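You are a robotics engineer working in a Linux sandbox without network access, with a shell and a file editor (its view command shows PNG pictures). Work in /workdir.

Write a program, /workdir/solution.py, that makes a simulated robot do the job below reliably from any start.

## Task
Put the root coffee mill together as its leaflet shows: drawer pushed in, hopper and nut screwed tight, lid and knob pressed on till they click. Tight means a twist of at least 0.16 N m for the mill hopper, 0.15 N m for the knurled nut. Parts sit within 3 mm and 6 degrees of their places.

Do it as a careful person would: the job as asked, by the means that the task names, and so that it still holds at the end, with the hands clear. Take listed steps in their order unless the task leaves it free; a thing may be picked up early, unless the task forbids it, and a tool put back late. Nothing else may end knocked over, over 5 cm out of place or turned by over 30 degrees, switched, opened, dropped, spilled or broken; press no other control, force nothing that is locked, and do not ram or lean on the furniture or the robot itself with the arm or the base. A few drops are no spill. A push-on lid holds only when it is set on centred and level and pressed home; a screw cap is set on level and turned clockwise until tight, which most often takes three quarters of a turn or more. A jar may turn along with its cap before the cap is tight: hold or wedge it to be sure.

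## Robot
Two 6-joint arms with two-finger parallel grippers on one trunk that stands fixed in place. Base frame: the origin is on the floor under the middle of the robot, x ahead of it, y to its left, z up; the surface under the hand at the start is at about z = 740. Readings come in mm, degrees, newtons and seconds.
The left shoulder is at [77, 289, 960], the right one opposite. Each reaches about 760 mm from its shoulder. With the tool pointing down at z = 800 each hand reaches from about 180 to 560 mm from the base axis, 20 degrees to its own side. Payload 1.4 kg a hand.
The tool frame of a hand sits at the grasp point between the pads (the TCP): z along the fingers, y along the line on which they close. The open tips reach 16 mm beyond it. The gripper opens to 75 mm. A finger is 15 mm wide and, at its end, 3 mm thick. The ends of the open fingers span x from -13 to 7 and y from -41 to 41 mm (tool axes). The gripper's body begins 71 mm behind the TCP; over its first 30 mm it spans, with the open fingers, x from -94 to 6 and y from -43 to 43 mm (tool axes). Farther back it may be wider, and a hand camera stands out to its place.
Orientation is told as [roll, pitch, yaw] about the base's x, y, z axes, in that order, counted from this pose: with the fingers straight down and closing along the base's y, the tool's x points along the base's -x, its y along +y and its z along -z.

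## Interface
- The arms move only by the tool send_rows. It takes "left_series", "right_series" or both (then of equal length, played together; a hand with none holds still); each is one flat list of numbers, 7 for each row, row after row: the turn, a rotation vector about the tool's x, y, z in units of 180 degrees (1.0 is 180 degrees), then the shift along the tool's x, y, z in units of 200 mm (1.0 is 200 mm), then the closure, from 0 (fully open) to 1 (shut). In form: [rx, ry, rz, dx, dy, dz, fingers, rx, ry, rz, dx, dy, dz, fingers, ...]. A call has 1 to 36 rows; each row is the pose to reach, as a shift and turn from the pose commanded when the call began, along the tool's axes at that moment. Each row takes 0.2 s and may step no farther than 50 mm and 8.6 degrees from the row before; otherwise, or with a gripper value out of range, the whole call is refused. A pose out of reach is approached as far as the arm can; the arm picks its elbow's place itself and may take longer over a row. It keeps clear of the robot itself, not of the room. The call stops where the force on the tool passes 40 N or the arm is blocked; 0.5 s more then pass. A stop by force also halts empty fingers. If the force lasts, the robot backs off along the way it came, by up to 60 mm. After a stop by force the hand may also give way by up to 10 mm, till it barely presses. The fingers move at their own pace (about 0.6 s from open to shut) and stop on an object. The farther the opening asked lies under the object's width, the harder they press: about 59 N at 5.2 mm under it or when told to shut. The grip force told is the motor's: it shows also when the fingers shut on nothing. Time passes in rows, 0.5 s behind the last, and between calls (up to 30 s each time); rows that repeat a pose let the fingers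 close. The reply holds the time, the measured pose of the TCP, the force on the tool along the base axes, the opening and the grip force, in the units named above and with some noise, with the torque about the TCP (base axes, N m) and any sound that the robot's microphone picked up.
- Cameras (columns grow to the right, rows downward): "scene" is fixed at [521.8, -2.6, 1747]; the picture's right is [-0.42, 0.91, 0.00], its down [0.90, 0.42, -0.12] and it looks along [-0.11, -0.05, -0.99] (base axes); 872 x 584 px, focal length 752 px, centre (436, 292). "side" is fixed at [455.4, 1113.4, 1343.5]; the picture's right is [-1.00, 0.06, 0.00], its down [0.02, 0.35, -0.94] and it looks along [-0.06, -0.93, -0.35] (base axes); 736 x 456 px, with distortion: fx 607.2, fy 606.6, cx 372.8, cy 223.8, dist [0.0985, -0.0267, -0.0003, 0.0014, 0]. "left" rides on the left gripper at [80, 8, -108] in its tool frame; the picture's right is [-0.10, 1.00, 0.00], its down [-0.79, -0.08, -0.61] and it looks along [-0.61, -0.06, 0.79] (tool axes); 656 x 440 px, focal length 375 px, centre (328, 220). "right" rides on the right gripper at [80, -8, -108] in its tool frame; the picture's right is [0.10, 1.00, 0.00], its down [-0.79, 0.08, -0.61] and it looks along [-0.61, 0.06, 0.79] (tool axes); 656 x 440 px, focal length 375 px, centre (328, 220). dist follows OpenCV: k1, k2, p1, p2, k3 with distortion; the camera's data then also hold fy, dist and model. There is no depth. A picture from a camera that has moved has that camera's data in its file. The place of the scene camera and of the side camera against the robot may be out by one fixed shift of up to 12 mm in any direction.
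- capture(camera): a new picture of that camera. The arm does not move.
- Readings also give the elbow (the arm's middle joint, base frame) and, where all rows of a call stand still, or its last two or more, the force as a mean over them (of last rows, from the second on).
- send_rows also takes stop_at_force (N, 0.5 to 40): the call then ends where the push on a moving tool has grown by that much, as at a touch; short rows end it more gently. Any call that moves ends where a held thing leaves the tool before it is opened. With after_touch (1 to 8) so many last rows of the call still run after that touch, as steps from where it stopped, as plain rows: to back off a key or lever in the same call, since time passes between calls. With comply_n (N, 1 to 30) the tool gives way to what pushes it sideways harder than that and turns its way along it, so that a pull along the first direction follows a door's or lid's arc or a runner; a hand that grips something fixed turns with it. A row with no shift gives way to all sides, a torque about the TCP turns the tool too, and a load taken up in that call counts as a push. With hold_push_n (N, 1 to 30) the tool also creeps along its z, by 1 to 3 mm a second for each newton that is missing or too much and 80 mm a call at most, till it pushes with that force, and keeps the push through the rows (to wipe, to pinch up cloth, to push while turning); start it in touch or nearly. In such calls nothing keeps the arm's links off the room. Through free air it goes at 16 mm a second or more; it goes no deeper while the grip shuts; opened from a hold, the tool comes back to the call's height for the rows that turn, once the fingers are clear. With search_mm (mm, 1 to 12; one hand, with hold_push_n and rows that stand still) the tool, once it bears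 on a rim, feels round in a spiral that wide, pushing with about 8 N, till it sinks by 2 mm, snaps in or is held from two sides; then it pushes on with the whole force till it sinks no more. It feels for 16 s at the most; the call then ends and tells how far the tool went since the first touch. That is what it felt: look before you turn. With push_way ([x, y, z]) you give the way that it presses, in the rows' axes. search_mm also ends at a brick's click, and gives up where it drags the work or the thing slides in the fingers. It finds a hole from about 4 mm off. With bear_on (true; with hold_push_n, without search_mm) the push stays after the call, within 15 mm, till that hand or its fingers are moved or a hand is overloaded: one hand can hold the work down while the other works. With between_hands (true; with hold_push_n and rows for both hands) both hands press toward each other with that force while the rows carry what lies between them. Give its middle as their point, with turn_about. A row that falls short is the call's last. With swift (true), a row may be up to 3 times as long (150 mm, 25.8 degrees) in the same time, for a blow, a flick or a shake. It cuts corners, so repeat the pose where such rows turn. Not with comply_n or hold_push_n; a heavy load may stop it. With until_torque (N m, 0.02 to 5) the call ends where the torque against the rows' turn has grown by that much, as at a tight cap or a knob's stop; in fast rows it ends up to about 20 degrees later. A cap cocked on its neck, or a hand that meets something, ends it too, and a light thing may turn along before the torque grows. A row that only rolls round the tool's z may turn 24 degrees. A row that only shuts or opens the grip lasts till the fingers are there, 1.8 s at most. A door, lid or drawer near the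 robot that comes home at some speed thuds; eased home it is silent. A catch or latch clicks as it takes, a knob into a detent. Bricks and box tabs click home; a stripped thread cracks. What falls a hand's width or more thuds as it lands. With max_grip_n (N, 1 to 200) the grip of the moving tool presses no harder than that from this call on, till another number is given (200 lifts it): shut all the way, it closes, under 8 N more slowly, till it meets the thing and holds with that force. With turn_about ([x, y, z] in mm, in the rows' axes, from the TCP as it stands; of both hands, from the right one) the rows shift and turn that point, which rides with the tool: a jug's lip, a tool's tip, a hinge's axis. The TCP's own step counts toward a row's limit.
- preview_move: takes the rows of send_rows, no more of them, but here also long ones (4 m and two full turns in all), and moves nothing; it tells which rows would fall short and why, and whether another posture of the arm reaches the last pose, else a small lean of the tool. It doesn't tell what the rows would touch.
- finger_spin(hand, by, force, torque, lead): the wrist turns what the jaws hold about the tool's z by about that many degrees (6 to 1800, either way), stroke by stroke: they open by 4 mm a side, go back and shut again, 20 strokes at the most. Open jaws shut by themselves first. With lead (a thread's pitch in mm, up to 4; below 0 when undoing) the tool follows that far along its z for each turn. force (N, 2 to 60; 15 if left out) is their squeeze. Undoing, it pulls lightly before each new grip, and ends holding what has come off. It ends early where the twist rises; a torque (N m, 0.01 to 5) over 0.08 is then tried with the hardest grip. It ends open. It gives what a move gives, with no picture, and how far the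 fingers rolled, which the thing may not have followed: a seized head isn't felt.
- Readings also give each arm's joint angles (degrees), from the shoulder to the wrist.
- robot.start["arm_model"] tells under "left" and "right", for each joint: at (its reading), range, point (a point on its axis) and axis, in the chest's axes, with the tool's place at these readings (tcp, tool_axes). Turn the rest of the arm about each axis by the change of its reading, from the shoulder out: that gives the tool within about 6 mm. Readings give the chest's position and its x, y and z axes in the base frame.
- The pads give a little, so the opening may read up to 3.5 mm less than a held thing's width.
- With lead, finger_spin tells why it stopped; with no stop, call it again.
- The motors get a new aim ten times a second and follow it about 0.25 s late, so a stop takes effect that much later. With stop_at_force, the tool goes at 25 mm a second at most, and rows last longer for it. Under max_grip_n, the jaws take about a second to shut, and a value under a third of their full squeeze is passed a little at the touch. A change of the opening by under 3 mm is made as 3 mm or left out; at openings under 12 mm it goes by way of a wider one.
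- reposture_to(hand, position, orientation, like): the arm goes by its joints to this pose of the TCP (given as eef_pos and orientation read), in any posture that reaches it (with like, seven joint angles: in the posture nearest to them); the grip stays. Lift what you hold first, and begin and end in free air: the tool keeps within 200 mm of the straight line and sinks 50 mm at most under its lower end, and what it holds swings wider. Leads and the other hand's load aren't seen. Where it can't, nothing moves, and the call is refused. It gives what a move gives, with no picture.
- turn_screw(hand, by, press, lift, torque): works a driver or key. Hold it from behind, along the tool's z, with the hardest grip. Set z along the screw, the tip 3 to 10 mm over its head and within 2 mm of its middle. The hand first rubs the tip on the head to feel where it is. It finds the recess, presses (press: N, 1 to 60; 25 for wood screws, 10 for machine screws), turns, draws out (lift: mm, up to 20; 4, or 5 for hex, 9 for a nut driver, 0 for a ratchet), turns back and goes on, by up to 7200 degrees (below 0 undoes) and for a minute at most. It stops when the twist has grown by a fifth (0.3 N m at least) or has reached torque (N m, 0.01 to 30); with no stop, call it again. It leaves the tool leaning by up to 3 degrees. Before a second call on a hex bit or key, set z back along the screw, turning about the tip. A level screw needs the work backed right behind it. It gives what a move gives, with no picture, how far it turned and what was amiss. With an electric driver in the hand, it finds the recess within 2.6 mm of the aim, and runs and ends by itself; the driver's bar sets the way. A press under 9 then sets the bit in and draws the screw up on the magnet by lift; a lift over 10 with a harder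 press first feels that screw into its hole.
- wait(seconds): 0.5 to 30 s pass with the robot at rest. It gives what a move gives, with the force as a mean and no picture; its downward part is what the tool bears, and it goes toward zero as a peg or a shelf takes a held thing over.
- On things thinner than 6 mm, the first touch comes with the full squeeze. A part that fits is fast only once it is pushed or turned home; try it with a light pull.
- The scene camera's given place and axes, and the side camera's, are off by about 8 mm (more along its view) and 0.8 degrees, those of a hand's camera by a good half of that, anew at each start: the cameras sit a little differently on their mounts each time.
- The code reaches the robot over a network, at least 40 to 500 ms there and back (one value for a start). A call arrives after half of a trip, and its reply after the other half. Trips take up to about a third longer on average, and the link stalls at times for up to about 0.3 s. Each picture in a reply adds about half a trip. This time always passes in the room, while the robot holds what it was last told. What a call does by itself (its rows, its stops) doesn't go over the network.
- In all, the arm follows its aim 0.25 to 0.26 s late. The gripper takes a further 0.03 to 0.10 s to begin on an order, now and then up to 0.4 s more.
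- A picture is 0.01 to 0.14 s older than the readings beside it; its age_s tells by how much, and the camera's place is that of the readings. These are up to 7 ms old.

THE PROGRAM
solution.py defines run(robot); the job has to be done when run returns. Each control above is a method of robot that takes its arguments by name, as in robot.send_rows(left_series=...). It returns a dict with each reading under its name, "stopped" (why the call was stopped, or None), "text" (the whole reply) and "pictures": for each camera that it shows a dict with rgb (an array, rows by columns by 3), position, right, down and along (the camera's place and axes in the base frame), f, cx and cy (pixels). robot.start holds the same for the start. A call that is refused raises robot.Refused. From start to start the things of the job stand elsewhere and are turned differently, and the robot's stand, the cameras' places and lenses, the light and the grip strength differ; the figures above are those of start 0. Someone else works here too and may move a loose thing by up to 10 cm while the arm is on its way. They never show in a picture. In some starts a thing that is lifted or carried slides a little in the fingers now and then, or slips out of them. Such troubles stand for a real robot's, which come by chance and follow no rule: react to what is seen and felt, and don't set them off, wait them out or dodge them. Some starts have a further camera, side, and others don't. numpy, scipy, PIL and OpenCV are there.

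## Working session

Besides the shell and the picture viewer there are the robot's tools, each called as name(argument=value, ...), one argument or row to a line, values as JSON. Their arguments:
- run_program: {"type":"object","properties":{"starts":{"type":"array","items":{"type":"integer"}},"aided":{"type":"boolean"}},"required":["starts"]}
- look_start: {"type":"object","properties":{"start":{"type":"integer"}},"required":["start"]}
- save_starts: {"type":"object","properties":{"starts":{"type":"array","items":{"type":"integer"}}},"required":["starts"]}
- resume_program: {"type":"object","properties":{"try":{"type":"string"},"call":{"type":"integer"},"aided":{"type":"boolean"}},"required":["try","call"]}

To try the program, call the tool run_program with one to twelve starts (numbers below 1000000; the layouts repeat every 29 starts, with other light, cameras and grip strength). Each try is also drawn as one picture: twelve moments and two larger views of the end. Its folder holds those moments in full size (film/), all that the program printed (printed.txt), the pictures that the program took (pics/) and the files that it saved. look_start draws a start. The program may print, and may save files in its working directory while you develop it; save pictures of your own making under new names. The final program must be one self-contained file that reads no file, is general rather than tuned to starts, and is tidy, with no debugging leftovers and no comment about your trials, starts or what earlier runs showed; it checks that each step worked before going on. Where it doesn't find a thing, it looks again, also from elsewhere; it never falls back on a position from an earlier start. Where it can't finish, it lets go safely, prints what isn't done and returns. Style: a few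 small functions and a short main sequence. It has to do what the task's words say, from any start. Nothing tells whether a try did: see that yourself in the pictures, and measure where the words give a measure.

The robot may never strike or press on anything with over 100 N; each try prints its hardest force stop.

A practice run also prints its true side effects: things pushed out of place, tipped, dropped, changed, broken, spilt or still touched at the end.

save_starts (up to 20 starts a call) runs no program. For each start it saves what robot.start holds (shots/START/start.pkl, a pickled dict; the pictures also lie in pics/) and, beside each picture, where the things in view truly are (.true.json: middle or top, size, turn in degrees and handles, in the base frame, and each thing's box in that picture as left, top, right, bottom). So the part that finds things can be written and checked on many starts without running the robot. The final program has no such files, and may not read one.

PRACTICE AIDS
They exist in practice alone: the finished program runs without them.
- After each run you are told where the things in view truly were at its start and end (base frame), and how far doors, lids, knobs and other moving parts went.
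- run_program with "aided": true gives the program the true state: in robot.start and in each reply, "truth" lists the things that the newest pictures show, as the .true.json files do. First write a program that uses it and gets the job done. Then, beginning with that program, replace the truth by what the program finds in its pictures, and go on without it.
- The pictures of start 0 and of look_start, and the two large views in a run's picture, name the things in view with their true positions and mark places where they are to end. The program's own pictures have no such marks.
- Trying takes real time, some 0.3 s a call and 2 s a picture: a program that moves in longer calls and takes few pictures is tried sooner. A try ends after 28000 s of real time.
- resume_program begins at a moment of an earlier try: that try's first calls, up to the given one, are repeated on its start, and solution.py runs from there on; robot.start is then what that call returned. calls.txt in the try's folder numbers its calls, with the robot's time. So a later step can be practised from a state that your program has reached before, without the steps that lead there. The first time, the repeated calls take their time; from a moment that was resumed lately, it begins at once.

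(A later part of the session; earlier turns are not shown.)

```bash
cd /workdir; cat src/6_plan.py
```

```text
# ---------------------------------------------------------------- choosing grips and ways

# Leans of the hand as (pitch about its closing line, tilt of that line).
LEANS = np.array([(pitch, 0) for pitch in np.arange(-30, 61, 7.5)])
FINE_LEANS = np.array([(pitch, tilt) for pitch in np.arange(-35, 63, 2.5) for tilt in (-12, 0, 12)])
HOOK_LEANS = np.array([(pitch, tilt) for pitch in np.arange(-30, 63, 2.5) for tilt in range(-36, 37, 12)])
TIPPINGS = np.array([spin('x', roll) @ spin('y', dip) for roll in range(-45, 46, 15) for dip in range(-115, 116, 5)])
RELEASES = (-64, 66, 18), (-54, 60, 9), (-36, 60, 1), (-26, 46, 1), (-16, 36, 1)    # the hand's pitch from, to; fall
TOPPLING = {'lid': 76, 'burr': 52, 'spacer': 52, 'nut': 48, 'drawer': 45, 'hopper': 40}    # tilts from which parts fall upright
CAPS, FIRST_STROKE = ('hopper', 'nut'), 45
DRAWER_GRIP_STOP = shift(29, 0, 1.8)    # this far from its home the fingers have to let the drawer go
ARRIVAL = {'spindle': 100, 'knob': 194}    # heights at which parts arrive over their homes, if not over the spindle
OVER_SPINDLE = 184
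FINGERTIP = shift(-8, 0, 13)
IN_THE_WAY, DETOUR = 8.0, 2.5
WARINESS = {'trunk': 12, 'leaflet': -5}    # more or less room than usual


@dataclass(frozen=True)
class Hold:
    """Where the fingertips take a part: height over its base, width there, place along its x, and headings."""
    tip: float
    width: float
    x: float = 0.0
    headings: tuple = (0,)
    fits: bool = True    # whether the part can be fitted with this hold, or only moved
    cost: float = 0.0
    aside: float = 0.0    # how far one finger sweeps the part to the hand's middle

    @property
    def opening(self):
        return self.width and min(self.width + 14 + 2 * abs(self.aside), 75)

    def tools(self, leans):
        """TCP poses in the part's frame, for each lean toward each heading."""
        pitch, tilt = np.repeat(leans, len(self.headings), 0).T
        tip = self.tip + self.width / 2 * abs(np.sin(np.radians(tilt)))
        corner = np.where(pitch < -10, -8.5, 6), 0, np.where(pitch < -10, 13.5, 16)
        ahead = np.where(pitch < -10, -3, 5 - pitch / 9)
        return (shift(self.x, 0, tip) @ spin('z', np.tile(self.headings, len(leans))) @ shift(y=self.aside)
                @ spin('x', tilt) @ shift(-ahead) @ spin('y', -pitch) @ DOWN @ inv(shift(*corner)))


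HOLDS = {'drawer': [Hold(10, 58, 28.7, (0, 180)), Hold(25.5, 6, 28.7, (90, 270)), Hold(18, 4, -47, (90, 270), False),
                    Hold(16, 50, -33, (0, 180), False)],
         'spindle': [Hold(55, 12)], 'burr': [Hold(7, 38)], 'hopper': [Hold(22, 58), Hold(35, 58, fits=False)],
         'lid': [Hold(10.5, 26)], 'spacer': [Hold(1.5, 22)], 'nut': [Hold(3.5, 25)], 'knob': [Hold(11, 24)],
         'crank': [Hold(1, 20, 0, (0, 180)), Hold(9.5, 6, 65.5, (90, 270), False)]}
SWEEPS = {'burr': 11, 'lid': 17, 'spacer': 18, 'nut': 18, 'knob': 14}    # for parts in a tight corner
HOOKS = {'burr': 10, 'hopper': 42, 'lid': 14, 'spacer': 5.5}    # heights at which shut fingertips catch in a ring
WAISTS = {'drawer': slice(4), 'spindle': slice(2, 3), 'crank': slice(4, 5)}    # solids to take when they lie


def grips(name, pose, leans):
    """Holds with their TCP poses in the part's frame. A part that lies is taken across its level axes, or a bit askew."""
    if stands(pose):
        sweeps = [replace(HOLDS[name][0], fits=False, cost=9, aside=sign * SWEEPS[name])
                  for sign in (-1, 1) if name in SWEEPS]
        return [(hold, hold.tools(leans)) for hold in HOLDS[name] + sweeps]
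    found, waist = [], SHAPES[name][WAISTS.get(name, slice(None))]
    on_its_head = name not in KEYED and tilt_of(pose) > 165
    for skew, axis in product((0,) if on_its_head else (0, 22, 45, 67, 90), (1, 2)):
        frame = inv(pose) @ upright(*apply(pose, [middle_of(waist)])[0, :2], yaw=bearing(pose[:3, axis]) - 90)
        _, across, up = apply(inv(frame), corners_of(waist)).T
        stout = skew < 30 or np.ptp(apply(inv(frame @ spin('z', skew)), corners_of(waist))[:, 1]) < np.ptp(across) + 7
        if stout and abs(pose[2, axis]) < 0.35 and np.ptp(corners_of(SHAPES[name])[:, axis]) < 62:
            headings = tuple(range(0, 360, 15) if on_its_head else {-skew, skew, 180 - skew, 180 + skew})
            tip = max(up.mean() - 6, up.max() - 25, 1.5)
            hold = Hold(tip, np.ptp(across), 0, headings, name == 'spindle' and not skew, min(skew / 3, 14 + skew / 30))
            found.append((hold, frame @ hold.tools(leans[leans[:, 1] == 0])))
    return found


def twins(name, step=15):
    """The turns that leave a standing part as it was."""
    return yaws(None if name in KEYED else 360, step)


@dataclass
class Carry:
    """A way to take a part and put it down: the TCP pose in the part's frame, and the part's goal."""
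    cost: float = np.inf
    name: str = ''
    arm: Arm = None
    hold: Hold = None
    tool: np.ndarray = None
    goal: np.ndarray = None
    fits: bool = False    # whether the goal is on the mill


@dataclass
class Stroke:
    """A way to turn a cap: the TCP pose in the frame of its home where a stroke begins, and the angle."""
    cost: float
    arm: Arm
    tool: np.ndarray
    angle: float
    stop: np.ndarray = None    # the other hand's TCP pose, if it has to stop the crank


def cheapest(options):
    return min(options, key=lambda option: option.cost, default=Carry())


class Planner:
    """Rates grips and ways by the arms' reach and the room around the hand."""

    def __init__(self, bench, arms):
        self.bench, self.arms = bench, arms

    def nearest_arm(self, place):
        return min(self.arms, key=lambda arm: norm(place[:2] - SHOULDER[arm.side][:2]))

    def room(self, arm, poses, gap, without=()):
        """Spare room between each thing and an arm with its TCP at these poses."""
        forearms = shift_by(arm.errors[6:9]) @ forearm(arm.side, arm.joints_for(poses) + arm.errors[:6])
        under = np.min([*self.bench.room(forearms, FOREARM_POINTS, [*without, 'table']).values()], 0)
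        return {**self.bench.room(poses, hand_points(gap, arm.mount), without), 'forearm': np.where(under > 10, 60, under)}

    def rate(self, arm, poses, gap, way, without):
        """Cost of TCP poses and of a straight way from them."""
        poses = np.array([shift(*share * np.array(way)) @ poses for share in np.linspace(0, 1, int(norm(way) / 45) + 2)])
        q = arm.joints_for(poses)
        reach, q = arm.room_to_limits(q).min(0), q[0]
        cost = ((q[..., 4] / 70) ** 2 + (q[..., 5] / 110) ** 2 + 4 * np.maximum(1 - reach / 24, 0) ** 2
                + np.maximum(80 - q[..., 2], 0) / 40 + arm.reluctance(poses[0]) + np.where(reach < 3, np.inf, 0))
        for thing, room in self.room(arm, poses[:, reach >= 3], gap, without).items():
            room = room.min(0) - WARINESS.get(thing, 0)
            cramped = 2 * np.maximum(1 - room / 8, 0) ** 2
            if thing in self.bench.loose and thing != 'spindle':
                cost[reach >= 3] += np.where(room < 0, IN_THE_WAY, cramped)
            else:
                cramped *= (room < 0) | (thing not in self.bench.fitted)
                cost[reach >= 3] += np.where(room < -8, np.inf, cramped + 1.5 * np.maximum(-2 - room, 0) ** 2)
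        return cost

    def rate_held(self, name, arm, hold, poses, way=(0, 0, 3)):
        """Cost of holding a part with the TCP at these poses; a steep hand sees and works best."""
        pitch, tilt = np.degrees(np.arcsin(np.clip([-poses[..., 2, 0], poses[..., 2, 1]], -1, 1)))
        return self.rate(arm, poses, hold.opening, way, [name]) + (pitch / 35) ** 2 + (pitch < -1) + (tilt / 24) ** 2

    def seats(self, name):
        """Poses in which a part can be fitted, and the way to where it arrives."""
        home = self.bench.home(name)
        if name == 'drawer':
            return (home @ DRAWER_GRIP_STOP)[None], 60 * home[:3, 0]
        way = (ARRIVAL.get(name, OVER_SPINDLE) + TABLE - home[2, 3]) * UP
        return home @ (yaws(360, 90) if name == 'crank' else twins(name)), way

    def rate_seating(self, name, arm, hold, tools):
        """For each grip, the cost of its best seat and that seat. A cap is turned at once."""
        seats, way = self.seats(name)
        cost = self.rate_held(name, arm, hold, seats @ tools[:, None], way)
        cost = np.mean([np.roll(cost, turn, 1) for turn in range(FIRST_STROKE // 15 + 1 if name in CAPS else 1)], 0)
        return cost.min(1), seats[cost.argmin(1)]

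    def seatings(self, name):
        """For each arm and hold that can fit a standing part: the TCP poses in its frame, and their costs."""
        options = [(arm, hold, hold.tools(LEANS)) for arm in self.arms for hold in HOLDS[name] if hold.fits]
        return [(*option, self.rate_seating(name, *option)[0]) for option in options]

    def after_detour(self, name):
        """About what fitting a part costs if it is first set down at a handy place."""
        return min(cost.min() for *_, cost in self.seatings(name)) + 2 * DETOUR

    def takings(self, name, leans, step=15):
        """For each arm and hold, the TCP poses in the part's frame that can take it, and their costs."""
        pose = self.bench.loose[name]
        turns = twins(name, step) if stands(pose) else np.eye(4)[None]
        way = (22 if name == 'spindle' and stands(pose) else 3) * UP
        least = np.inf
        for (hold, tools), arm in product(grips(name, pose, leans), self.arms):
            if hold.cost > 8 and least < hold.cost + 3:
                break
            cost = np.vstack([self.rate_held(name, arm, hold, pose @ turns @ some[:, None], way)
                              for some in np.array_split(tools, len(tools) // 20 + 1)])
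            cost += hold.cost + 15 * abs((pose @ tools)[:, 2, 1:2])
            order, least = np.argsort(cost.min(1))[:np.isfinite(cost.min(1)).sum()], min(least, cost.min())
            if len(order):
                yield arm, hold, (turns[cost.argmin(1)] @ tools)[order], cost.min(1)[order]

    def least_taking(self, name, loose, fitted, *fineness):
        """The cost of the best grip on a part if the parts stood like this."""
        bench = copy(self.bench)
        bench.loose, bench.fitted = loose, fitted
        return min((cost[0] for *_, cost in Planner(bench, self.arms).takings(name, *fineness)), default=np.inf)

    def direct(self, name):
        """The best carry from the table to the seat."""
        best = Carry()
        for arm, hold, tools, taking in self.takings(name, LEANS):
            if hold.fits:
                seating, seats = self.rate_seating(name, arm, hold, tools)
                k = np.argmin(taking + seating)
                best = cheapest([best, Carry(taking[k] + seating[k], name, arm, hold, tools[k], seats[k], True)])
        return best

    def free_spots(self, name, keep_free):
        """Bare places on the table for a part, the handiest first."""
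        bench, shape = self.bench, SHAPES[name]
        size = norm(corners_of(shape) - middle_of(shape), axis=1).max()
        spots, bare = bench.bare_spots()
        around = spots[:, None] + circle(size, 5, count=8)[:, :3]
        room = np.min([distance.min(1) for _, distance in bench.distances(around, [name])], 0)
        free = norm(spots[:, None, :2] - keep_free[:, :2], axis=2).min(1, initial=1e3)
        margin = 8 if stands(bench.loose[name]) else 28
        spots = spots[(bare > size + margin) & (room > margin + 8) & (free > size + 15)]
        reach = np.min([norm(spots[:, :2] - SHOULDER[arm.side][:2], axis=1) for arm in self.arms], 0)
        order = np.argsort(abs(reach - 380) + 0.5 * norm(spots - bench.loose[name][:3, 3], axis=1))
        return spots[order[::len(order) // 50 + 1]]

    def rate_later(self, name, poses, seatings):
        """Cost of the way to the seat from where a part would stand, turned in each of the yaws."""
        costs = [self.rate_held(name, arm, hold, poses @ tools[cost < 30, None], 3 * UP) + cost[cost < 30, None]
                 for arm, hold, tools, cost in seatings]
        return np.vstack(costs).min(0 if name in KEYED else None, initial=30)

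    def rate_lying(self, name, poses):
        """A guess of the work that is left with a part let go like this: it is best taken leaning toward its foot."""
        hands = shift_by(poses[..., :3, 3]) @ spin('z', bearing(poses[..., :2, 2])) @ spin('y', 30) @ DOWN
        reach, tilt = np.max([arm.room_to_limits(arm.joints_for(hands)) for arm in self.arms], 0), tilt_of(poses)
        lying = (tilt > TOPPLING.get(name, 25)) * (8 + np.clip(6 - reach / 5, 0, 10))
        return lying + np.interp(tilt, (0, 86, 98, 180), (0, 17, 32, 48))

    def tipped(self, name, arm, hold, tools):
        """For each grip, the turns in which the hand can let a part go, as it lies or nearer upright, and how far it falls."""
        pose = self.bench.loose[name]
        if stands(pose):
            return np.tile(np.eye(4), (len(tools), 1, 1, 1)), np.zeros((len(tools), 1))
        turns = TIPPINGS @ (spin('z', 90 - bearing((pose @ tools)[:, :2, 1])) @ pose)[:, None]
        hands = resting(SHAPES[name], (0, 0), turns) @ tools[:, None]
        pitch = np.degrees(np.arctan2(-hands[..., 2, 0], -hands[..., 2, 2]))
        falls = np.maximum(3 - table_room(hands, hand_points(hold.opening, arm.mount)), 0) * (tilt_of(TIPPINGS) > 1)
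        cost = tilt_of(turns) + np.degrees(np.arcsin(abs(TIPPINGS[:, 2, 1]))) / 2 + falls / 2
        picks = [(cost + 999 * ((pitch < low) | (pitch > high) | (falls > most))).argmin(1) for low, high, most in RELEASES]
        picks = np.c_[(np.full(len(tools), tilt_of(TIPPINGS).argmin()), *picks * (name != 'spindle'))]
        return tuple(options[np.arange(len(tools))[:, None], picks] for options in (turns, falls))

    def aside(self, name, keep_free):
        """The best carry to a bare spot, counting the later way from there to the seat."""
        shape, lies, best, takings = SHAPES[name], not stands(self.bench.loose[name]), Carry(), []
        for arm, hold, tools, cost in self.takings(name, FINE_LEANS, 4):
            some = slice(None, None, len(tools) // 16 + 1) if lies else slice(12)
            takings.append((arm, hold, tools[some], cost[some], *self.tipped(name, arm, hold, tools[some])))
        seatings = [] if lies else self.seatings(name)
        for count, spot in enumerate(self.free_spots(name, keep_free) if takings else ()):
            later = 0 if lies else self.rate_later(name, resting(shape, spot, yaws()), seatings)
            for arm, hold, tools, taking, turns, falls in takings:
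                goals = shift(z=falls[..., None]) @ resting(shape, spot, yaws() @ turns[:, :, None])
                cost = (taking[:, None, None] + self.rate_held(name, arm, hold, goals @ tools[:, None, None])
                        + DETOUR + later + lies * self.rate_lying(name, goals) + falls[..., None] / 6)
                k = np.unravel_index(cost.argmin(), cost.shape)
                best = cheapest([best, Carry(cost[k], name, arm, hold, tools[k[0]], goals[k])])
            if count > 10 and best.cost < count:
                break
        return cheapest([best, *self.drags(name)]) if best.cost > 35 and name in HOOKS and not lies else best

    def drags(self, name):
        """Ways to draw a ring out of a corner, with the shut fingertips in its hole."""
        bench, pose, hold = self.bench, self.bench.loose[name], Hold(HOOKS[name], 0)
        every = np.vstack(twins(name, 4) @ hold.tools(HOOK_LEANS)[:, None])
        for arm in self.arms:
            cost = np.hstack([self.rate(arm, pose @ some, 0, 3 * UP, [name]) for some in np.array_split(every, 20)])
            tools = every[cost.argsort()[:30]]
            for way in circle(50, 0, count=16)[:, :3]:
                cost, goal = self.rate(arm, pose @ tools, 0, way, [name]), shift_by(way) @ pose
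                swept = apply(shift_by(np.outer((0.5, 1), way)) @ pose, corners_of(SHAPES[name]))
                if cost.min() < 60 and all(room.min() > 2 for _, room in bench.distances(swept, [name])):
                    later = self.least_taking(name, {**bench.loose, name: goal}, bench.fitted, FINE_LEANS, 8)
                    yield Carry(cost.min() + min(later, 40) + 4 * DETOUR, name, arm, hold, tools[cost.argmin()], goal)

    def blockers(self, carry):
        """The loose parts in the way of a carry, and the points near the table that it needs free."""
        bench, hand = self.bench, hand_points(carry.hold.opening, carry.arm.mount)
        way = self.seats(carry.name)[1] if carry.fits else 3 * UP
        poses = np.array([bench.loose[carry.name], carry.goal, shift(*way / 2) @ carry.goal, shift(*way) @ carry.goal])
        room, points = bench.room(poses @ carry.tool, hand), np.vstack(apply(poses @ carry.tool, hand[0]))
        return {thing for thing in bench.loose if room[thing].min() < 0}, points[points[:, 2] < TABLE + 60]

    def hemmed_in(self, name):
        """Whether a loose part will be hard to take once the mill is built up, and harder than now."""
        bench, earlier = self.bench, list(HOMES)[:min(list(HOMES).index(name), 6)]
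        later = {name: bench.loose[name]}, {thing: bench.home(thing) for thing in earlier}
        now = {thing: bench.loose[thing] for thing in (name, 'spindle')}, bench.fitted
        if name == 'spindle' or name in bench.doubtful or self.least_taking(name, *later, LEANS) < 7:
            return False
        later, now = (self.least_taking(name, *parts, FINE_LEANS, 4) for parts in (later, now))
        return later > max(now + 1, 7)

    def next_carry(self, name):
        """What to move next so that a part gets to its seat: the part itself, or what is in its way."""
        bench, keep_free = self.bench, np.zeros((0, 3))
        if name == 'drawer':
            keep_free = apply(bench.mill, [(x, y, 12) for x in range(55, 170, 10) for y in range(-30, 31, 10)])
        in_front = {thing for thing, room in bench.distances(keep_free) if thing in bench.loose and (room < 8).any()}
        early = next(filter(self.hemmed_in, list(bench.loose)), None) if name == 'spindle' else None
        carry, waiting = self.aside(early, keep_free) if early else self.direct(name), [early or name]
        if carry.cost > self.after_detour(name) and not early and not (name == 'spindle' and stands(bench.loose[name])):
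            carry = cheapest([carry, self.aside(name, keep_free)])
        while carry.cost < np.inf:
            blockers, points = self.blockers(carry)
            blockers = (blockers | (in_front if carry.fits else set())) - {'spindle', *waiting}
            if not blockers:
                return carry
            waiting.append(min(blockers))
            keep_free = np.vstack([keep_free, points])
            carry = self.aside(waiting[-1], keep_free)
        raise Trouble(f'there is no way to take the {waiting[-1]}')

    def regrip(self, name):
        """The best way to take hold of a part again that sits on the mill."""
        pose = self.bench.fitted[name]
        goals, hold = upright(*pose[:3, 3], yaw_of(pose)) @ twins(name), HOLDS[name][0]
        tools, options = hold.tools(LEANS), []
        for arm in self.arms:
            cost = self.rate_held(name, arm, hold, goals @ tools[:, None], 25 * UP)
            tool, goal = np.unravel_index(cost.argmin(), cost.shape)
            options.append(Carry(cost.min(), name, arm, hold, tools[tool], goals[goal], True))
        if cheapest(options).cost == np.inf:
            raise Trouble(f'there is no way to take the {name} again')
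        return cheapest(options)

    def drawer_push(self):
        """The arm and the TCP pose with which open fingers touch the shut drawer: its front, or sideways its knob."""
        mill = self.bench.mill
        pitch, turn = (grid.ravel() for grid in np.meshgrid(range(30, 61, 5), (0, -15, 15)))
        tools, extra = [upright(50.5, 0, 30, 180 + turn) @ spin('y', -pitch) @ DOWN @ inv(FINGERTIP)], [abs(turn) / 5]
        for sign in (-1, 1):
            pitch = np.arange(0, 41, 5)
            tools.append(upright(67.5, 0, 29, 90 * sign) @ spin('y', -pitch) @ DOWN @ shift(5, -20 * sign, -3))
            extra.append(2 + pitch / 20)
        tools, extra = mill @ np.vstack(tools), np.hstack(extra)
        cost = np.array([self.rate(arm, tools, 30, 45 * mill[:3, 0], ['drawer']) + extra for arm in self.arms])
        if cost.min() == np.inf:
            raise Trouble('there is no way to push the drawer')
        arm, tool = np.unravel_index(cost.argmin(), cost.shape)
        return self.arms[arm], tools[tool]

    def rate_turning(self, name):
        """TCP poses in the frame of a cap's home by lean and heading, and their cost for each arm."""
        hold = HOLDS[name][0]
        tools = yaws() @ hold.tools(LEANS[LEANS[:, 0] >= 0])[:, None]
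        poses = self.bench.home(name) @ tools
        return tools, np.array([self.rate_held(name, arm, hold, poses, 20 * UP) for arm in self.arms])

    def widest_stroke(self, tools, cost, stop=None):
        steps = np.arange(2, 9)
        along = np.array([np.roll(cost, step, -1) for step in range(steps[-1] + 1)])
        total = np.array([(along[:step + 1].mean(0) + along[:step + 1].max(0)) / 2 + 30 / step for step in steps])
        step, arm, lean, heading = np.unravel_index(total.argmin(), total.shape)
        return Stroke(total.min(), self.arms[arm], tools[lean, heading], 15 * steps[step], stop)

    def stroke(self, name):
        stroke = self.widest_stroke(*self.rate_turning(name))
        if stroke.cost == np.inf:
            raise Trouble(f'there is no way to turn the {name}')
        return stroke

    def crank_stop(self):
        """A stroke for the nut with the other hand's shut fingers in the crank's way, but not in the camera's."""
        bench, (tools, turning) = self.bench, self.rate_turning('nut')
        place, turn, pitch = (grid.ravel() for grid in np.meshgrid(range(0, 360, 12), (-25, 0, 25), (60, 72, 84)))
        places = upright(*bench.fitted['crank'][:3, 3], yaw_of(bench.fitted['crank']) + place)
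        stops = [places @ upright(60, aside, 13, 180 + turn) @ spin('y', -pitch) @ DOWN for aside in (10, -20)]
        costs = np.array([self.rate(arm, stops[0], 0, 30 * UP, ['crank']) + abs(turn) / 15 for arm in self.arms])
        costs[:, abs(wrap(place + 9)) < 30] = np.inf
        points, needed = hand_points(HOLDS['nut'][0].opening, self.arms[0].mount)
        sight = line(points[-1], (0, 0, 10), 20)[:, :3]
        points, needed = apply(bench.home('nut') @ tools, np.vstack([points, sight])), np.r_[needed, 0 * sight[:, 0]]
        best = Stroke(np.inf, None, None, 0)
        for other, stop in np.argwhere(costs < 7):
            local = np.vstack([apply(inv(poses[stop]), points.reshape(-1, 3)) for poses in stops])
            distance = np.min([solid.distance(local) for solid in SHUT_HAND], 0).reshape(2, *points.shape[:3])
            room = (distance - needed).min((0, 3))
            cost = turning + costs[other, stop] + np.where(room < 8, np.inf, 4 * np.maximum(1 - room / 26, 0))
            cost[other] = np.inf
            best = cheapest([best, self.widest_stroke(tools, cost, stops[0][stop])])
        if best.cost == np.inf:
            raise Trouble('there is no way to hold the crank')
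        return best

    def handy_crank_direction(self):
        """The direction of the crank, from the leaflet's, in which the knob is best pressed on."""
        bench, crank, costs = self.bench, self.bench.fitted['crank'], {}
        for angle in range(-180, 180, 15):
            bench.fitted['crank'] = bench.about_axis(angle) @ bench.mill @ HOMES['crank']
            costs[angle] = min(self.direct('knob').cost, self.after_detour('knob')) + abs(angle) / 150
        bench.fitted['crank'] = crank
        return min(costs, key=costs.get)

    def headroom(self, arm, pose, least):
        """How high the hand has to be over a pose to stay well clear of the mill from there on up."""
        heights, bench = least + np.arange(0, 120, 10), self.bench
        room = bench.room(shift(z=heights) @ pose, hand_points(arm.gap, arm.mount))
        cramped = np.min([room[thing] for thing in ('mill', *bench.fitted)], 0) < 12
        return heights[cramped].max(initial=least - 10) + 10

    def route(self, arm, goal, load):
        """Joint path up, across and down to a pose, as low as leaves room for an arm that trails below it.

        load are the held part's points in tool axes.
        """
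        points, needed = hand_points(arm.gap, arm.mount)
        hand = np.vstack([points, load]), np.r_[needed, np.ones(len(load))]
        ends, best = (arm.pose, goal), (-np.inf, None)
        for level, elbow in product(max(end[2, 3] for end in ends) + np.arange(0, 281, 20), (38, 0)):
            up, down = (arm.raised(end, np.linspace(0, level - end[2, 3], 6), elbow) for end in ends)
            path = np.vstack([up[1:-1], np.linspace(up[-1], down[-1], 30), down[-2::-1]])
            poses = arm.pose_at(np.vstack([arm.q, path]))
            gone = np.r_[0, np.cumsum(step_sizes(poses) @ (1, 2))]
            ramps = 0.12 * np.array([gone, gone[-1] - gone])
            poses[5:-5, 2, 3] -= np.minimum(ramps.min(0), 18)[5:-5]
            room = np.min([*self.bench.room(poses, hand).values(), apply(poses, hand[0])[..., 2].min(1) - TABLE - 20], 0)
            wanted = np.minimum((room[[0, -1], None] + ramps).min(0), 18)
            best = max(best, ((room - wanted).min(), path), key=first)
            if best[0] > -2:
                break
        return best[1]

    def viewpoint(self, arm, target, distance, without=(), side=0):
        """The steepest pose from which the hand camera has a free view of a point, turned by about side."""
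        heading = bearing(target - SHOULDER[arm.side])
        turn, pitch, far = (grid.ravel() for grid in np.meshgrid(range(-60, 61, 15), range(-20, 60, 5), (1, 1.3, 1.6)))
        poses = spin('z', heading + turn) @ spin('y', -pitch) @ DOWN
        aimed = apply(poses @ arm.mount, far[:, None, None] * distance * np.array([0, -0.2, 1]))[:, 0]
        poses = shift_by(target - aimed) @ poses
        room = np.min([*self.room(arm, poses, arm.gap).values()], 0)
        q = arm.joints_for(poses)
        good = (room > 22) & (arm.room_to_limits(q) > 5) & (poses[:, 2, 3] > TABLE + 70)
        cost = abs(pitch) / 30 + abs(turn - side) / 30 + 2 * far + np.maximum(50 - q[:, 2], 0) / 15
        wary = 22 + 1.5 * np.sqrt(np.trace(arm.doubt_of(shift_by(target))[:3, :3]))
        cost += arm.reluctance(poses) + 10 * np.maximum(1 - room / wary, 0)
        around = target + circle(15, 0, count=8)[:, :3]
        covered = [hidden(around, eye, self.bench.things(without).values()).mean()
                   for eye in (poses[good] @ arm.mount)[:, :3, 3]]
        if not covered:
            raise OutOfReach(f'the {arm.side} hand cannot look there')
        return poses[good][np.argmin(cost[good] + 8 * np.array(covered))]
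```

```bash
cd /workdir; cat src/7_hands.py
```

```text
# ---------------------------------------------------------------- looking, taking and carrying

PARK = {'left': np.array([75.0, -10, 95, 80, 0, 0]), 'right': np.array([-75.0, -10, 95, 80, 0, 0])}
FIXED = spread(0.05, 0.05, 0.05, 0.05, 0.05, 0.05)
FIRM_GRIP, SLID_GRIP = spread(1, 0.5, 1, 0.4, 1.3, 0.4), spread(3, 0.7, 3, 1, 5, 1.5)
ON_MILL = {'drawer': spread(4, 0.5, 0.5, 0.1, 0.1, 0.5), 'crank': spread(0.4, 0.4, 2, 1, 3, 3),
           'spindle': spread(0.5, 0.5, 3, 1, 1, 3), 'knob': spread(2, 2, 3, 1, 1, 0.01)}


class Hands:
    """Both arms at the bench; one works while the other is parked."""

    def __init__(self, robot):
        self.robot, self.arms = robot, [Arm(robot, side) for side in SHOULDER]
        self.arms[0].other, self.arms[1].other = self.arms[::-1]
        for arm in self.arms:
            arm.calibrate_camera()
            arm.follow([arm.raised(arm.pose, [1070 - arm.pose[2, 3]])[0], PARK[arm.side]], speed=40)
        self.arm, self.clicked = self.arms[0], set()
        self.held = self.carry = self.gripped = self.in_hand = self.origin = None
        overview = self.overview()
        self.bench = Bench(overview, find_mill([overview] + [View(robot.start['pictures'][side]) for side in SHOULDER]))
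        self.planner = Planner(self.bench, self.arms)
        for arm in self.arms:
            self.align(arm)

    def travel(self, goal):
        load = apply(self.in_hand, corners_of(SHAPES[self.held])) if self.held else np.zeros((0, 3))
        self.arm.follow(self.planner.route(self.arm, goal, load))

    def park(self):
        if abs(self.arm.q - PARK[self.arm.side]).max() > 8:
            self.travel(self.arm.pose_at(PARK[self.arm.side]))

    def use(self, arm):
        if arm is not self.arm and self.arm is not self.bench.guard:
            self.park()
        self.arm = arm

    def withdraw(self):
        """Parks the working arm, then the one that stands guard."""
        if self.bench.guard:
            self.use(self.bench.guard)
            self.bench.guard = None
        self.park()
        for arm in self.arms:
            if arm.closure > 0.9:
                arm.set_gap(40)

    def overview(self):
        return View(self.robot.capture(camera='scene')['pictures']['scene'])

    def survey(self):
        self.withdraw()
        self.bench.update(self.overview())

    def look_at(self, target, distance, without=(), side=0):
        """A view of a point with the hand camera; the mill, where it shows, corrects the arm's errors."""
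        self.travel(self.planner.viewpoint(self.arm, target, distance, without, side))
        view = self.arm.look()
        self.see_mill(view, unsure=without)
        return view

    def align(self, arm):
        """Lets an arm learn its errors from two views of the mill, and with them where the robot stands."""
        bench, seen = self.bench, 0
        self.use(arm)
        for distance, side in ((300, 0), (200, 0), (300, 30), (200, -30), (250, 60)):
            self.travel(self.planner.viewpoint(arm, bench.mill[:3, 3] + 60 * UP, distance, ['mill'], side))
            seen += self.see_mill_anew(arm.look())
            if seen == 2:
                bench.trunk = shift_by((arm.pose - forward(arm.side, arm.q))[:3, 3]) @ TRUNK_POSE
                return
        raise Trouble(f'the {arm.side} camera does not see the mill')

    def in_view(self, without):
        """What may hide things from the camera."""
        held = [(SHAPES[self.held], self.arm.pose @ self.in_hand)] if self.held else []
        return held + list(self.bench.things([*without, 'trunk', 'leaflet']).values())

    def see_mill(self, view, guess=None, unsure=()):
        """Corrects the arm's errors by the mill and those of its parts whose place is sure."""
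        bench, turning = self.bench, ['knob'] if self.held == 'knob' else ['crank', 'knob']
        sure = [name for name in bench.fitted if name not in (*unsure, *turning)]
        others = self.in_view(['mill', *sure])
        return self.arm.observe(view, bench.assembly(sure), bench.mill, FIXED, others, guess) is not None

    def see_mill_anew(self, view):
        """As see_mill, for an arm that may be far from where it is thought to be: the mill's colours lead to it."""
        mill, others = self.bench.mill, self.in_view(['mill'])
        guesses = [mill] + [likeness(view, MILL_BLOCK, mill @ spin('z', turn), 70, False)[1] for turn in (-6, 0, 6)]
        doubt = self.arm.doubt_of(mill) + FIXED
        return self.see_mill(view, max((fit(view, BODY, guess, doubt, others) for guess in guesses), key=merit).pose)

    def see_fitted(self, name, view=None):
        """Measures a part on the mill; tells whether it is seen there. The crank may have swung a little."""
        arm, bench = self.arm, self.bench
        if view is None:
            view = arm.look()
            self.see_mill(view, unsure=[name])
        shape, pose, others = SHAPES[name], bench.fitted[name], self.in_view([name])
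        if name == 'crank':
            level = upright(*pose[:3, 3], yaw_of(pose))
            turned = [level @ spin('z', turn) @ spin('y', dip) for turn in range(-12, 13, 3) for dip in (-7, 0, 7)]
            pose = max(turned, key=lambda option: confirmed(view, shape, option, others))
        pose = arm.observe(view, shape, pose, ON_MILL.get(name, spread(0.6, 0.6, 3, 1, 1, 0.01)), others)
        if pose is not None:
            bench.fitted[name] = pose
        return pose is not None

    def see_crank(self):
        """Finds with the scene camera how far the crank is turned from the leaflet's direction."""
        bench, riders = self.bench, [name for name in ('crank', 'knob') if name in self.bench.fitted]
        self.withdraw()
        view, axis = self.overview(), shift_by(bench.home('crank')[:3, 3])
        mill = bench.assembly([name for name in bench.fitted if name not in riders])
        view.pose = bench.mill @ inv(fit(view, mill, bench.mill, spread(2, 2, 1, 0.3, 0.3, 1.5)).pose) @ view.pose
        shape = [Placed(SHAPES[name], inv(HOMES['crank']) @ HOMES[name]) for name in riders]
        others = self.in_view(riders)
        guesses, colours = axis @ yaws(360, 2), view.colours()
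        bar = view.pixels(apply(guesses, [(x, y, 7) for x in range(30, 60, 2) for y in (-3, 0, 3)]))
        iron = view.sample(colours['iron'] + colours['dark'], bar).mean(1)
        scores = iron * [confirmed(view, shape, pose, others) for pose in guesses]
        found = max((fit(view, shape, pose, spread(1, 1, 1, 0.5, 2, 2), others)
                     for pose in guesses[np.argsort(-scores)[:3]]), key=merit)
        if found.support < 0.2:
            raise Trouble('the crank is not seen')
        for name in riders:
            bench.fitted[name] = axis @ spin('z', yaw_of(found.pose)) if name == 'crank' else bench.home(name)
        return wrap(yaw_of(found.pose) - yaw_of(bench.mill @ HOMES['crank']))

    def see_part(self, name, view, radius=0):
        """Measures where a loose part is, seeking it first within the radius; tells whether it is there."""
        bench = self.bench
        shape, pose = SHAPES[name], bench.loose[name]
        in_block, colours = name == 'spindle' and stands(pose), STANDING[name] if stands(pose) else shape
        if in_block:
            shape, pose = BLOCK + [Placed(shape, IN_BLOCK)], upright(*pose[:2, 3], yaw=yaw_of(pose))
        others = self.in_view([name, 'block'] if in_block else [name])
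        if radius:
            turns = yaws(PERIOD.get(name) if stands(pose) else None) @ pose
            more = range(-45, 45, 15) if in_block else (0, 180) if len(turns) > 1 else ()
            guesses, middle = [pose], [middle_of(colours)]
            for score, match in search(view, colours, apply(pose, middle)[0], radius, turns)[:1]:
                options = np.array([pose] + [spin('z', turn) @ match for turn in more])
                guesses += list(resting(colours, apply(match, middle)[0], options)) * (score > 0.3)
            found = max((fit(view, shape, guess, on_table(name, guess, 4, 6), others) for guess in guesses), key=merit)
            if len(guesses) == 1 and (found.support < 0.42 or found.count < 60):
                return False
            pose = found.pose
        elif len(edges_in_view(view, shape, pose, others)) < 40:
            return True
        pose = self.arm.observe(view, shape, pose, on_table(name, pose, 3, 3), others)
        if pose is None or in_block and radius and not holds_spindle(view, pose):
            return False
        bench.put(name, pose)
        return True

    def inspect(self, name):
        """Looks at a loose part from near; tells whether it is about where it was thought to be."""
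        bench, before = self.bench, self.bench.loose[name]
        seen = self.see_part(name, self.look_at(centre(name, before) * (1, 1, 0) + (TABLE + 12) * UP, 190, [name]), 40)
        if not seen:
            self.arm.mishaps.append(self.arm.pose)
            self.survey()
            if bench.stayed(name, before):
                bench.doubtful.add(name)
        return seen and bench.stayed(name, before)

    def examine(self, name, guess):
        """Tells from two sides how a doubtful part lies near a guess; True if it is there."""
        bench, place = self.bench, centre(name, guess)
        bench.loose[name] = guess
        self.use(self.planner.nearest_arm(place))
        self.arm.set_gap(75)
        view = self.look_at(place, 190, [name], -30)
        if name == 'spindle' and stands(guess) and self.see_part(name, view, 40):
            return True
        found = bench.sightings(view, name, place, 40)
        if not found:
            return False
        place = centre(name, found[0])
        options = rank(name, view, likely_stances(name, view, place), self.in_view([name]), 9, name in bench.touched)[:10]
        bench.loose[name] = options[0][1]
        view = self.look_at(place, 190, [name], 30)
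        _, pose, support = rank(name, view, options, self.in_view([name]), 3, name in bench.touched)[0]
        colours = likeness(view, SHAPES[name], pose, 2)[0]
        if support < 0.22 or colours < 0.3 or support + colours < 0.7:
            return False
        bench.put(name, pose)
        return True

    def sweep(self, name):
        """Where a doubtful part may be: in the scene picture, at its last place, or as the hand cameras see the table."""
        bench, last = self.bench, self.bench.loose.get(name)
        self.survey()
        if last is not None:
            yield from bench.sightings(bench.overview, name, last[:2, 3], 130)
            yield last
        yield from bench.sightings(bench.overview, name, bench.mill[:2, 3], 440)
        places = bench.hiding_places((bench.mill if last is None else last)[:3, 3])
        for _ in range(8):
            target, places = places[0], places[norm(places - places[0], axis=1) > 40]
            bench.loose.pop(name, None)
            self.use(self.planner.nearest_arm(target))
            with suppress(OutOfReach):
                view = self.look_at(target, 260)
                covered = hidden(places, view.pose[:3, 3], self.in_view([]))
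                places = places[~view.sees(places) | covered | (norm(places - target, axis=1) > 130)]
                yield from bench.sightings(view, name, target, 130)
            if not len(places):
                return

    def seek(self, name):
        """Looks for a part on the table; tells whether it is found."""
        bench, tried = self.bench, []
        bench.doubtful.add(name)
        for guess in self.sweep(name):
            if all(norm(centre(name, guess) - place) > 15 for place in tried):
                tried.append(centre(name, guess))
                with suppress(OutOfReach):
                    if self.examine(name, guess):
                        return True
        bench.loose.pop(name, None)
        bench.doubtful.remove(name)
        return False

    def clear_doubts(self, needed):
        """Seeks the parts that have fallen, were moved or have not been seen."""
        bench = self.bench
        for name in sorted(bench.doubtful | {needed} - set(bench.loose)):
            self.seek(name)
        if needed not in bench.loose:
            raise Trouble(f'the {needed} was not found')

    def fit_held(self, view, in_hand, slack):
        """Fits the held part; slack is how it may have moved, in tool axes."""
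        follow = to_vector(inv(in_hand) @ np.array([from_vector(step) for step in np.eye(6)]) @ in_hand).T
        follow[5] *= self.held in KEYED
        doubt = follow @ slack @ follow.T + FIXED
        return fit(view, SHAPES[self.held], self.arm.pose @ in_hand, doubt, self.in_view([])[1:])

    def see_held(self, view):
        """Measures how the part sits in the fingers, where it may have slid or tipped."""
        found, slid = (self.fit_held(view, self.gripped, slack) for slack in (FIRM_GRIP, SLID_GRIP))
        if max(found.support, slid.support) < 0.45:
            drops = np.arange(3, min(corners_of(SHAPES[self.held])[:, 2].max() - self.carry.hold.tip, 45), 6)
            guesses = [shift(z=10) @ spin('y', tip) @ shift(z=-10) @ self.gripped @ shift(z=-drop)
                       for drop in drops for tip in (-10, 0, 10)]
            slid = max([slid] + [self.fit_held(view, guess, SLID_GRIP) for guess in guesses], key=lambda f: f.support)
        if slid.support > max(found.support + max(0.06, 0.8 / np.sqrt(slid.count + 1)), 0.36):
            found, self.gripped = slid, inv(self.arm.pose) @ slid.pose
        if found.support < 0.27:
            raise Trouble(f'the {self.held} has shifted in the fingers')
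        self.in_hand = inv(self.arm.pose) @ found.pose

    def grip(self, name, hold, force=200):
        self.arm.set_gap(0, max_grip_n=force)
        if not -5.5 < self.arm.gap - hold.width < (2.5 if hold.fits else 9):
            raise Trouble(f'the fingers missed the {name}')

    def hold(self, carry, pose):
        """Shuts the fingers on a part that is at this pose."""
        self.in_hand = self.gripped = inv(self.arm.pose) @ pose
        self.grip(carry.name, carry.hold)
        self.held, self.carry = carry.name, carry

    def descend(self, carry):
        """Lowers the hand to a part on the table by sight; tells whether the part is still there."""
        arm, bench, name = self.arm, self.bench, carry.name
        arm.set_gap(carry.hold.opening)
        tool = bench.loose[name] @ carry.tool
        above = np.clip(apply(bench.loose[name], corners_of(SHAPES[name]))[:, 2].max() - tool[2, 3] + 23, 20, 30)
        clear = self.planner.headroom(arm, tool, above)
        self.travel(arm.pose_at(arm.raised(tool, [clear], 0)[0]))
        if clear > above:
            self.see_mill(arm.look())
            arm.lift(above, tool)
        for approach in (lambda goal: arm.move(shift(z=4) @ goal), lambda goal: arm.settle(goal, (1.5, 1.5, 1.5))):
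            view = arm.look()
            self.see_mill(view)
            if not self.see_part(name, view):
                arm.lift(clear, tool)
                return False
            approach(bench.loose[name] @ carry.tool)
        bench.doubtful.add(name)
        bench.touched.add(name)
        return True

    def drag(self, carry):
        """Draws a ring along the table by its hole."""
        arm, loose = self.arm, self.bench.loose
        path = arm.joints_for(shift_by(np.linspace((0, 0, 0), (carry.goal - loose[carry.name])[:3, 3], 20)) @ arm.pose)
        path = np.vstack([path[[0] * 4], path])
        arm.play(path + sag(path) + arm.preload(-7 * UP) + arm.tremor(len(path)) / 2)
        loose[carry.name] = carry.goal
        arm.relax()
        arm.lift(self.planner.headroom(arm, arm.pose, 25))

    def take(self, carry):
        """Grips the part between the fingers and lifts it clear."""
        arm, bench, name = self.arm, self.bench, carry.name
        self.origin = shift_by(carry.hold.aside * arm.pose[:3, 1] * (1, 1, 0)) @ bench.loose[name]
        self.hold(carry, self.origin)
        del bench.loose[name]
        bench.doubtful.remove(name)
        tool = arm.pose
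        for _ in range(3):
            missing = self.origin[2, 3] + 25 - (arm.pose @ self.in_hand)[2, 3]
            if missing > 7:
                arm.lift((arm.pose - tool)[2, 3] + missing, tool)
                if carry.fits:
                    self.see_held(arm.look())
        clear = self.planner.headroom(arm, tool, 25)
        if clear > 25:
            arm.lift(max(clear, (arm.pose - tool)[2, 3]), tool)

    def carry_to(self, goal):
        self.travel(goal @ inv(self.in_hand))

    def locate(self):
        """Measures the held part against the mill and gives its pose in the mill's frame."""
        view = self.arm.look()
        self.see_mill(view)
        self.see_held(view)
        return inv(self.bench.mill) @ self.arm.pose @ self.in_hand

    def line_up(self, goal, within):
        """Brings the held part to a pose at the mill, by sight."""
        for _ in range(6):
            self.locate()
            if self.arm.is_at(goal, within, self.in_hand):
                break
            self.arm.move(goal, self.in_hand)

    def release(self):
        """Opens the fingers and tells where the part was left."""
        pose = self.arm.pose @ self.in_hand
        self.arm.relax()
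        self.arm.set_gap(replace(self.carry.hold, aside=0).opening)
        self.held = None
        return pose

    def put_down(self, goal):
        """Leaves the held part on the table; if it was not upright, it has to be sought again."""
        name, arm, bench = self.held, self.arm, self.bench
        self.carry_to(shift(z=20) @ goal)
        with suppress(Trouble):
            arm.follow(arm.raised(goal @ inv(self.in_hand), np.linspace(16, -2, 5), 0), speed=8, free=False)
        bench.put(name, self.release())
        if tilt_of(goal) > 1 or not stands(self.origin):
            bench.doubtful.add(name)
        arm.lift(25)

    def back_off(self, height):
        """Lifts the hand; where it hangs on something, it first draws it away from the trunk or its camera from the mill."""
        arm = self.arm
        try:
            arm.lift(height)
        except Trouble:
            away = ((arm.pose @ arm.mount) - self.bench.mill)[:3, 3] * (1, 1, 0)
            away = np.array([1, 0, 0]) if arm.pose[0, 3] < 270 else away
            arm.follow([arm.joints_for(shift_by(20 * away / norm(away)) @ arm.pose).clip(*arm.limits)], 8)
            arm.lift(height)

    def recover(self):
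        """Puts back what is still held, withdraws and looks anew."""
        arm, bench, name = self.arm, self.bench, self.held
        pose = arm.pose @ self.in_hand if name else None
        if name and arm.gap > 2:
            local = inv(bench.mill) @ pose
            if name == 'drawer' and local[0, 3] < 105 and abs(local[1, 3]) < 20 and local[2, 3] < 30:
                arm.move(shift(*(108 - local[0, 3]) * bench.mill[:3, 0]) @ arm.pose)
            self.back_off(max(ARRIVAL.get(name, OVER_SPINDLE) - local[2, 3], 5) if norm(local[:2, 3]) < 80 else 25)
            goals = self.origin @ twins(name if stands(self.origin) else 'drawer')
            cost = self.planner.rate_held(name, arm, self.carry.hold, goals @ inv(self.in_hand))
            self.put_down(goals[cost.argmin()])
        else:
            self.held = None
            arm.set_gap(max(min(arm.gap + 14, 75), 75 * (1 - arm.closure)))
            self.back_off(self.planner.headroom(arm, arm.pose, 30))
        if name:
            bench.loose.setdefault(name, resting(SHAPES[name], centre(name, pose), pose))
            bench.doubtful.add(name)
        self.survey()
```

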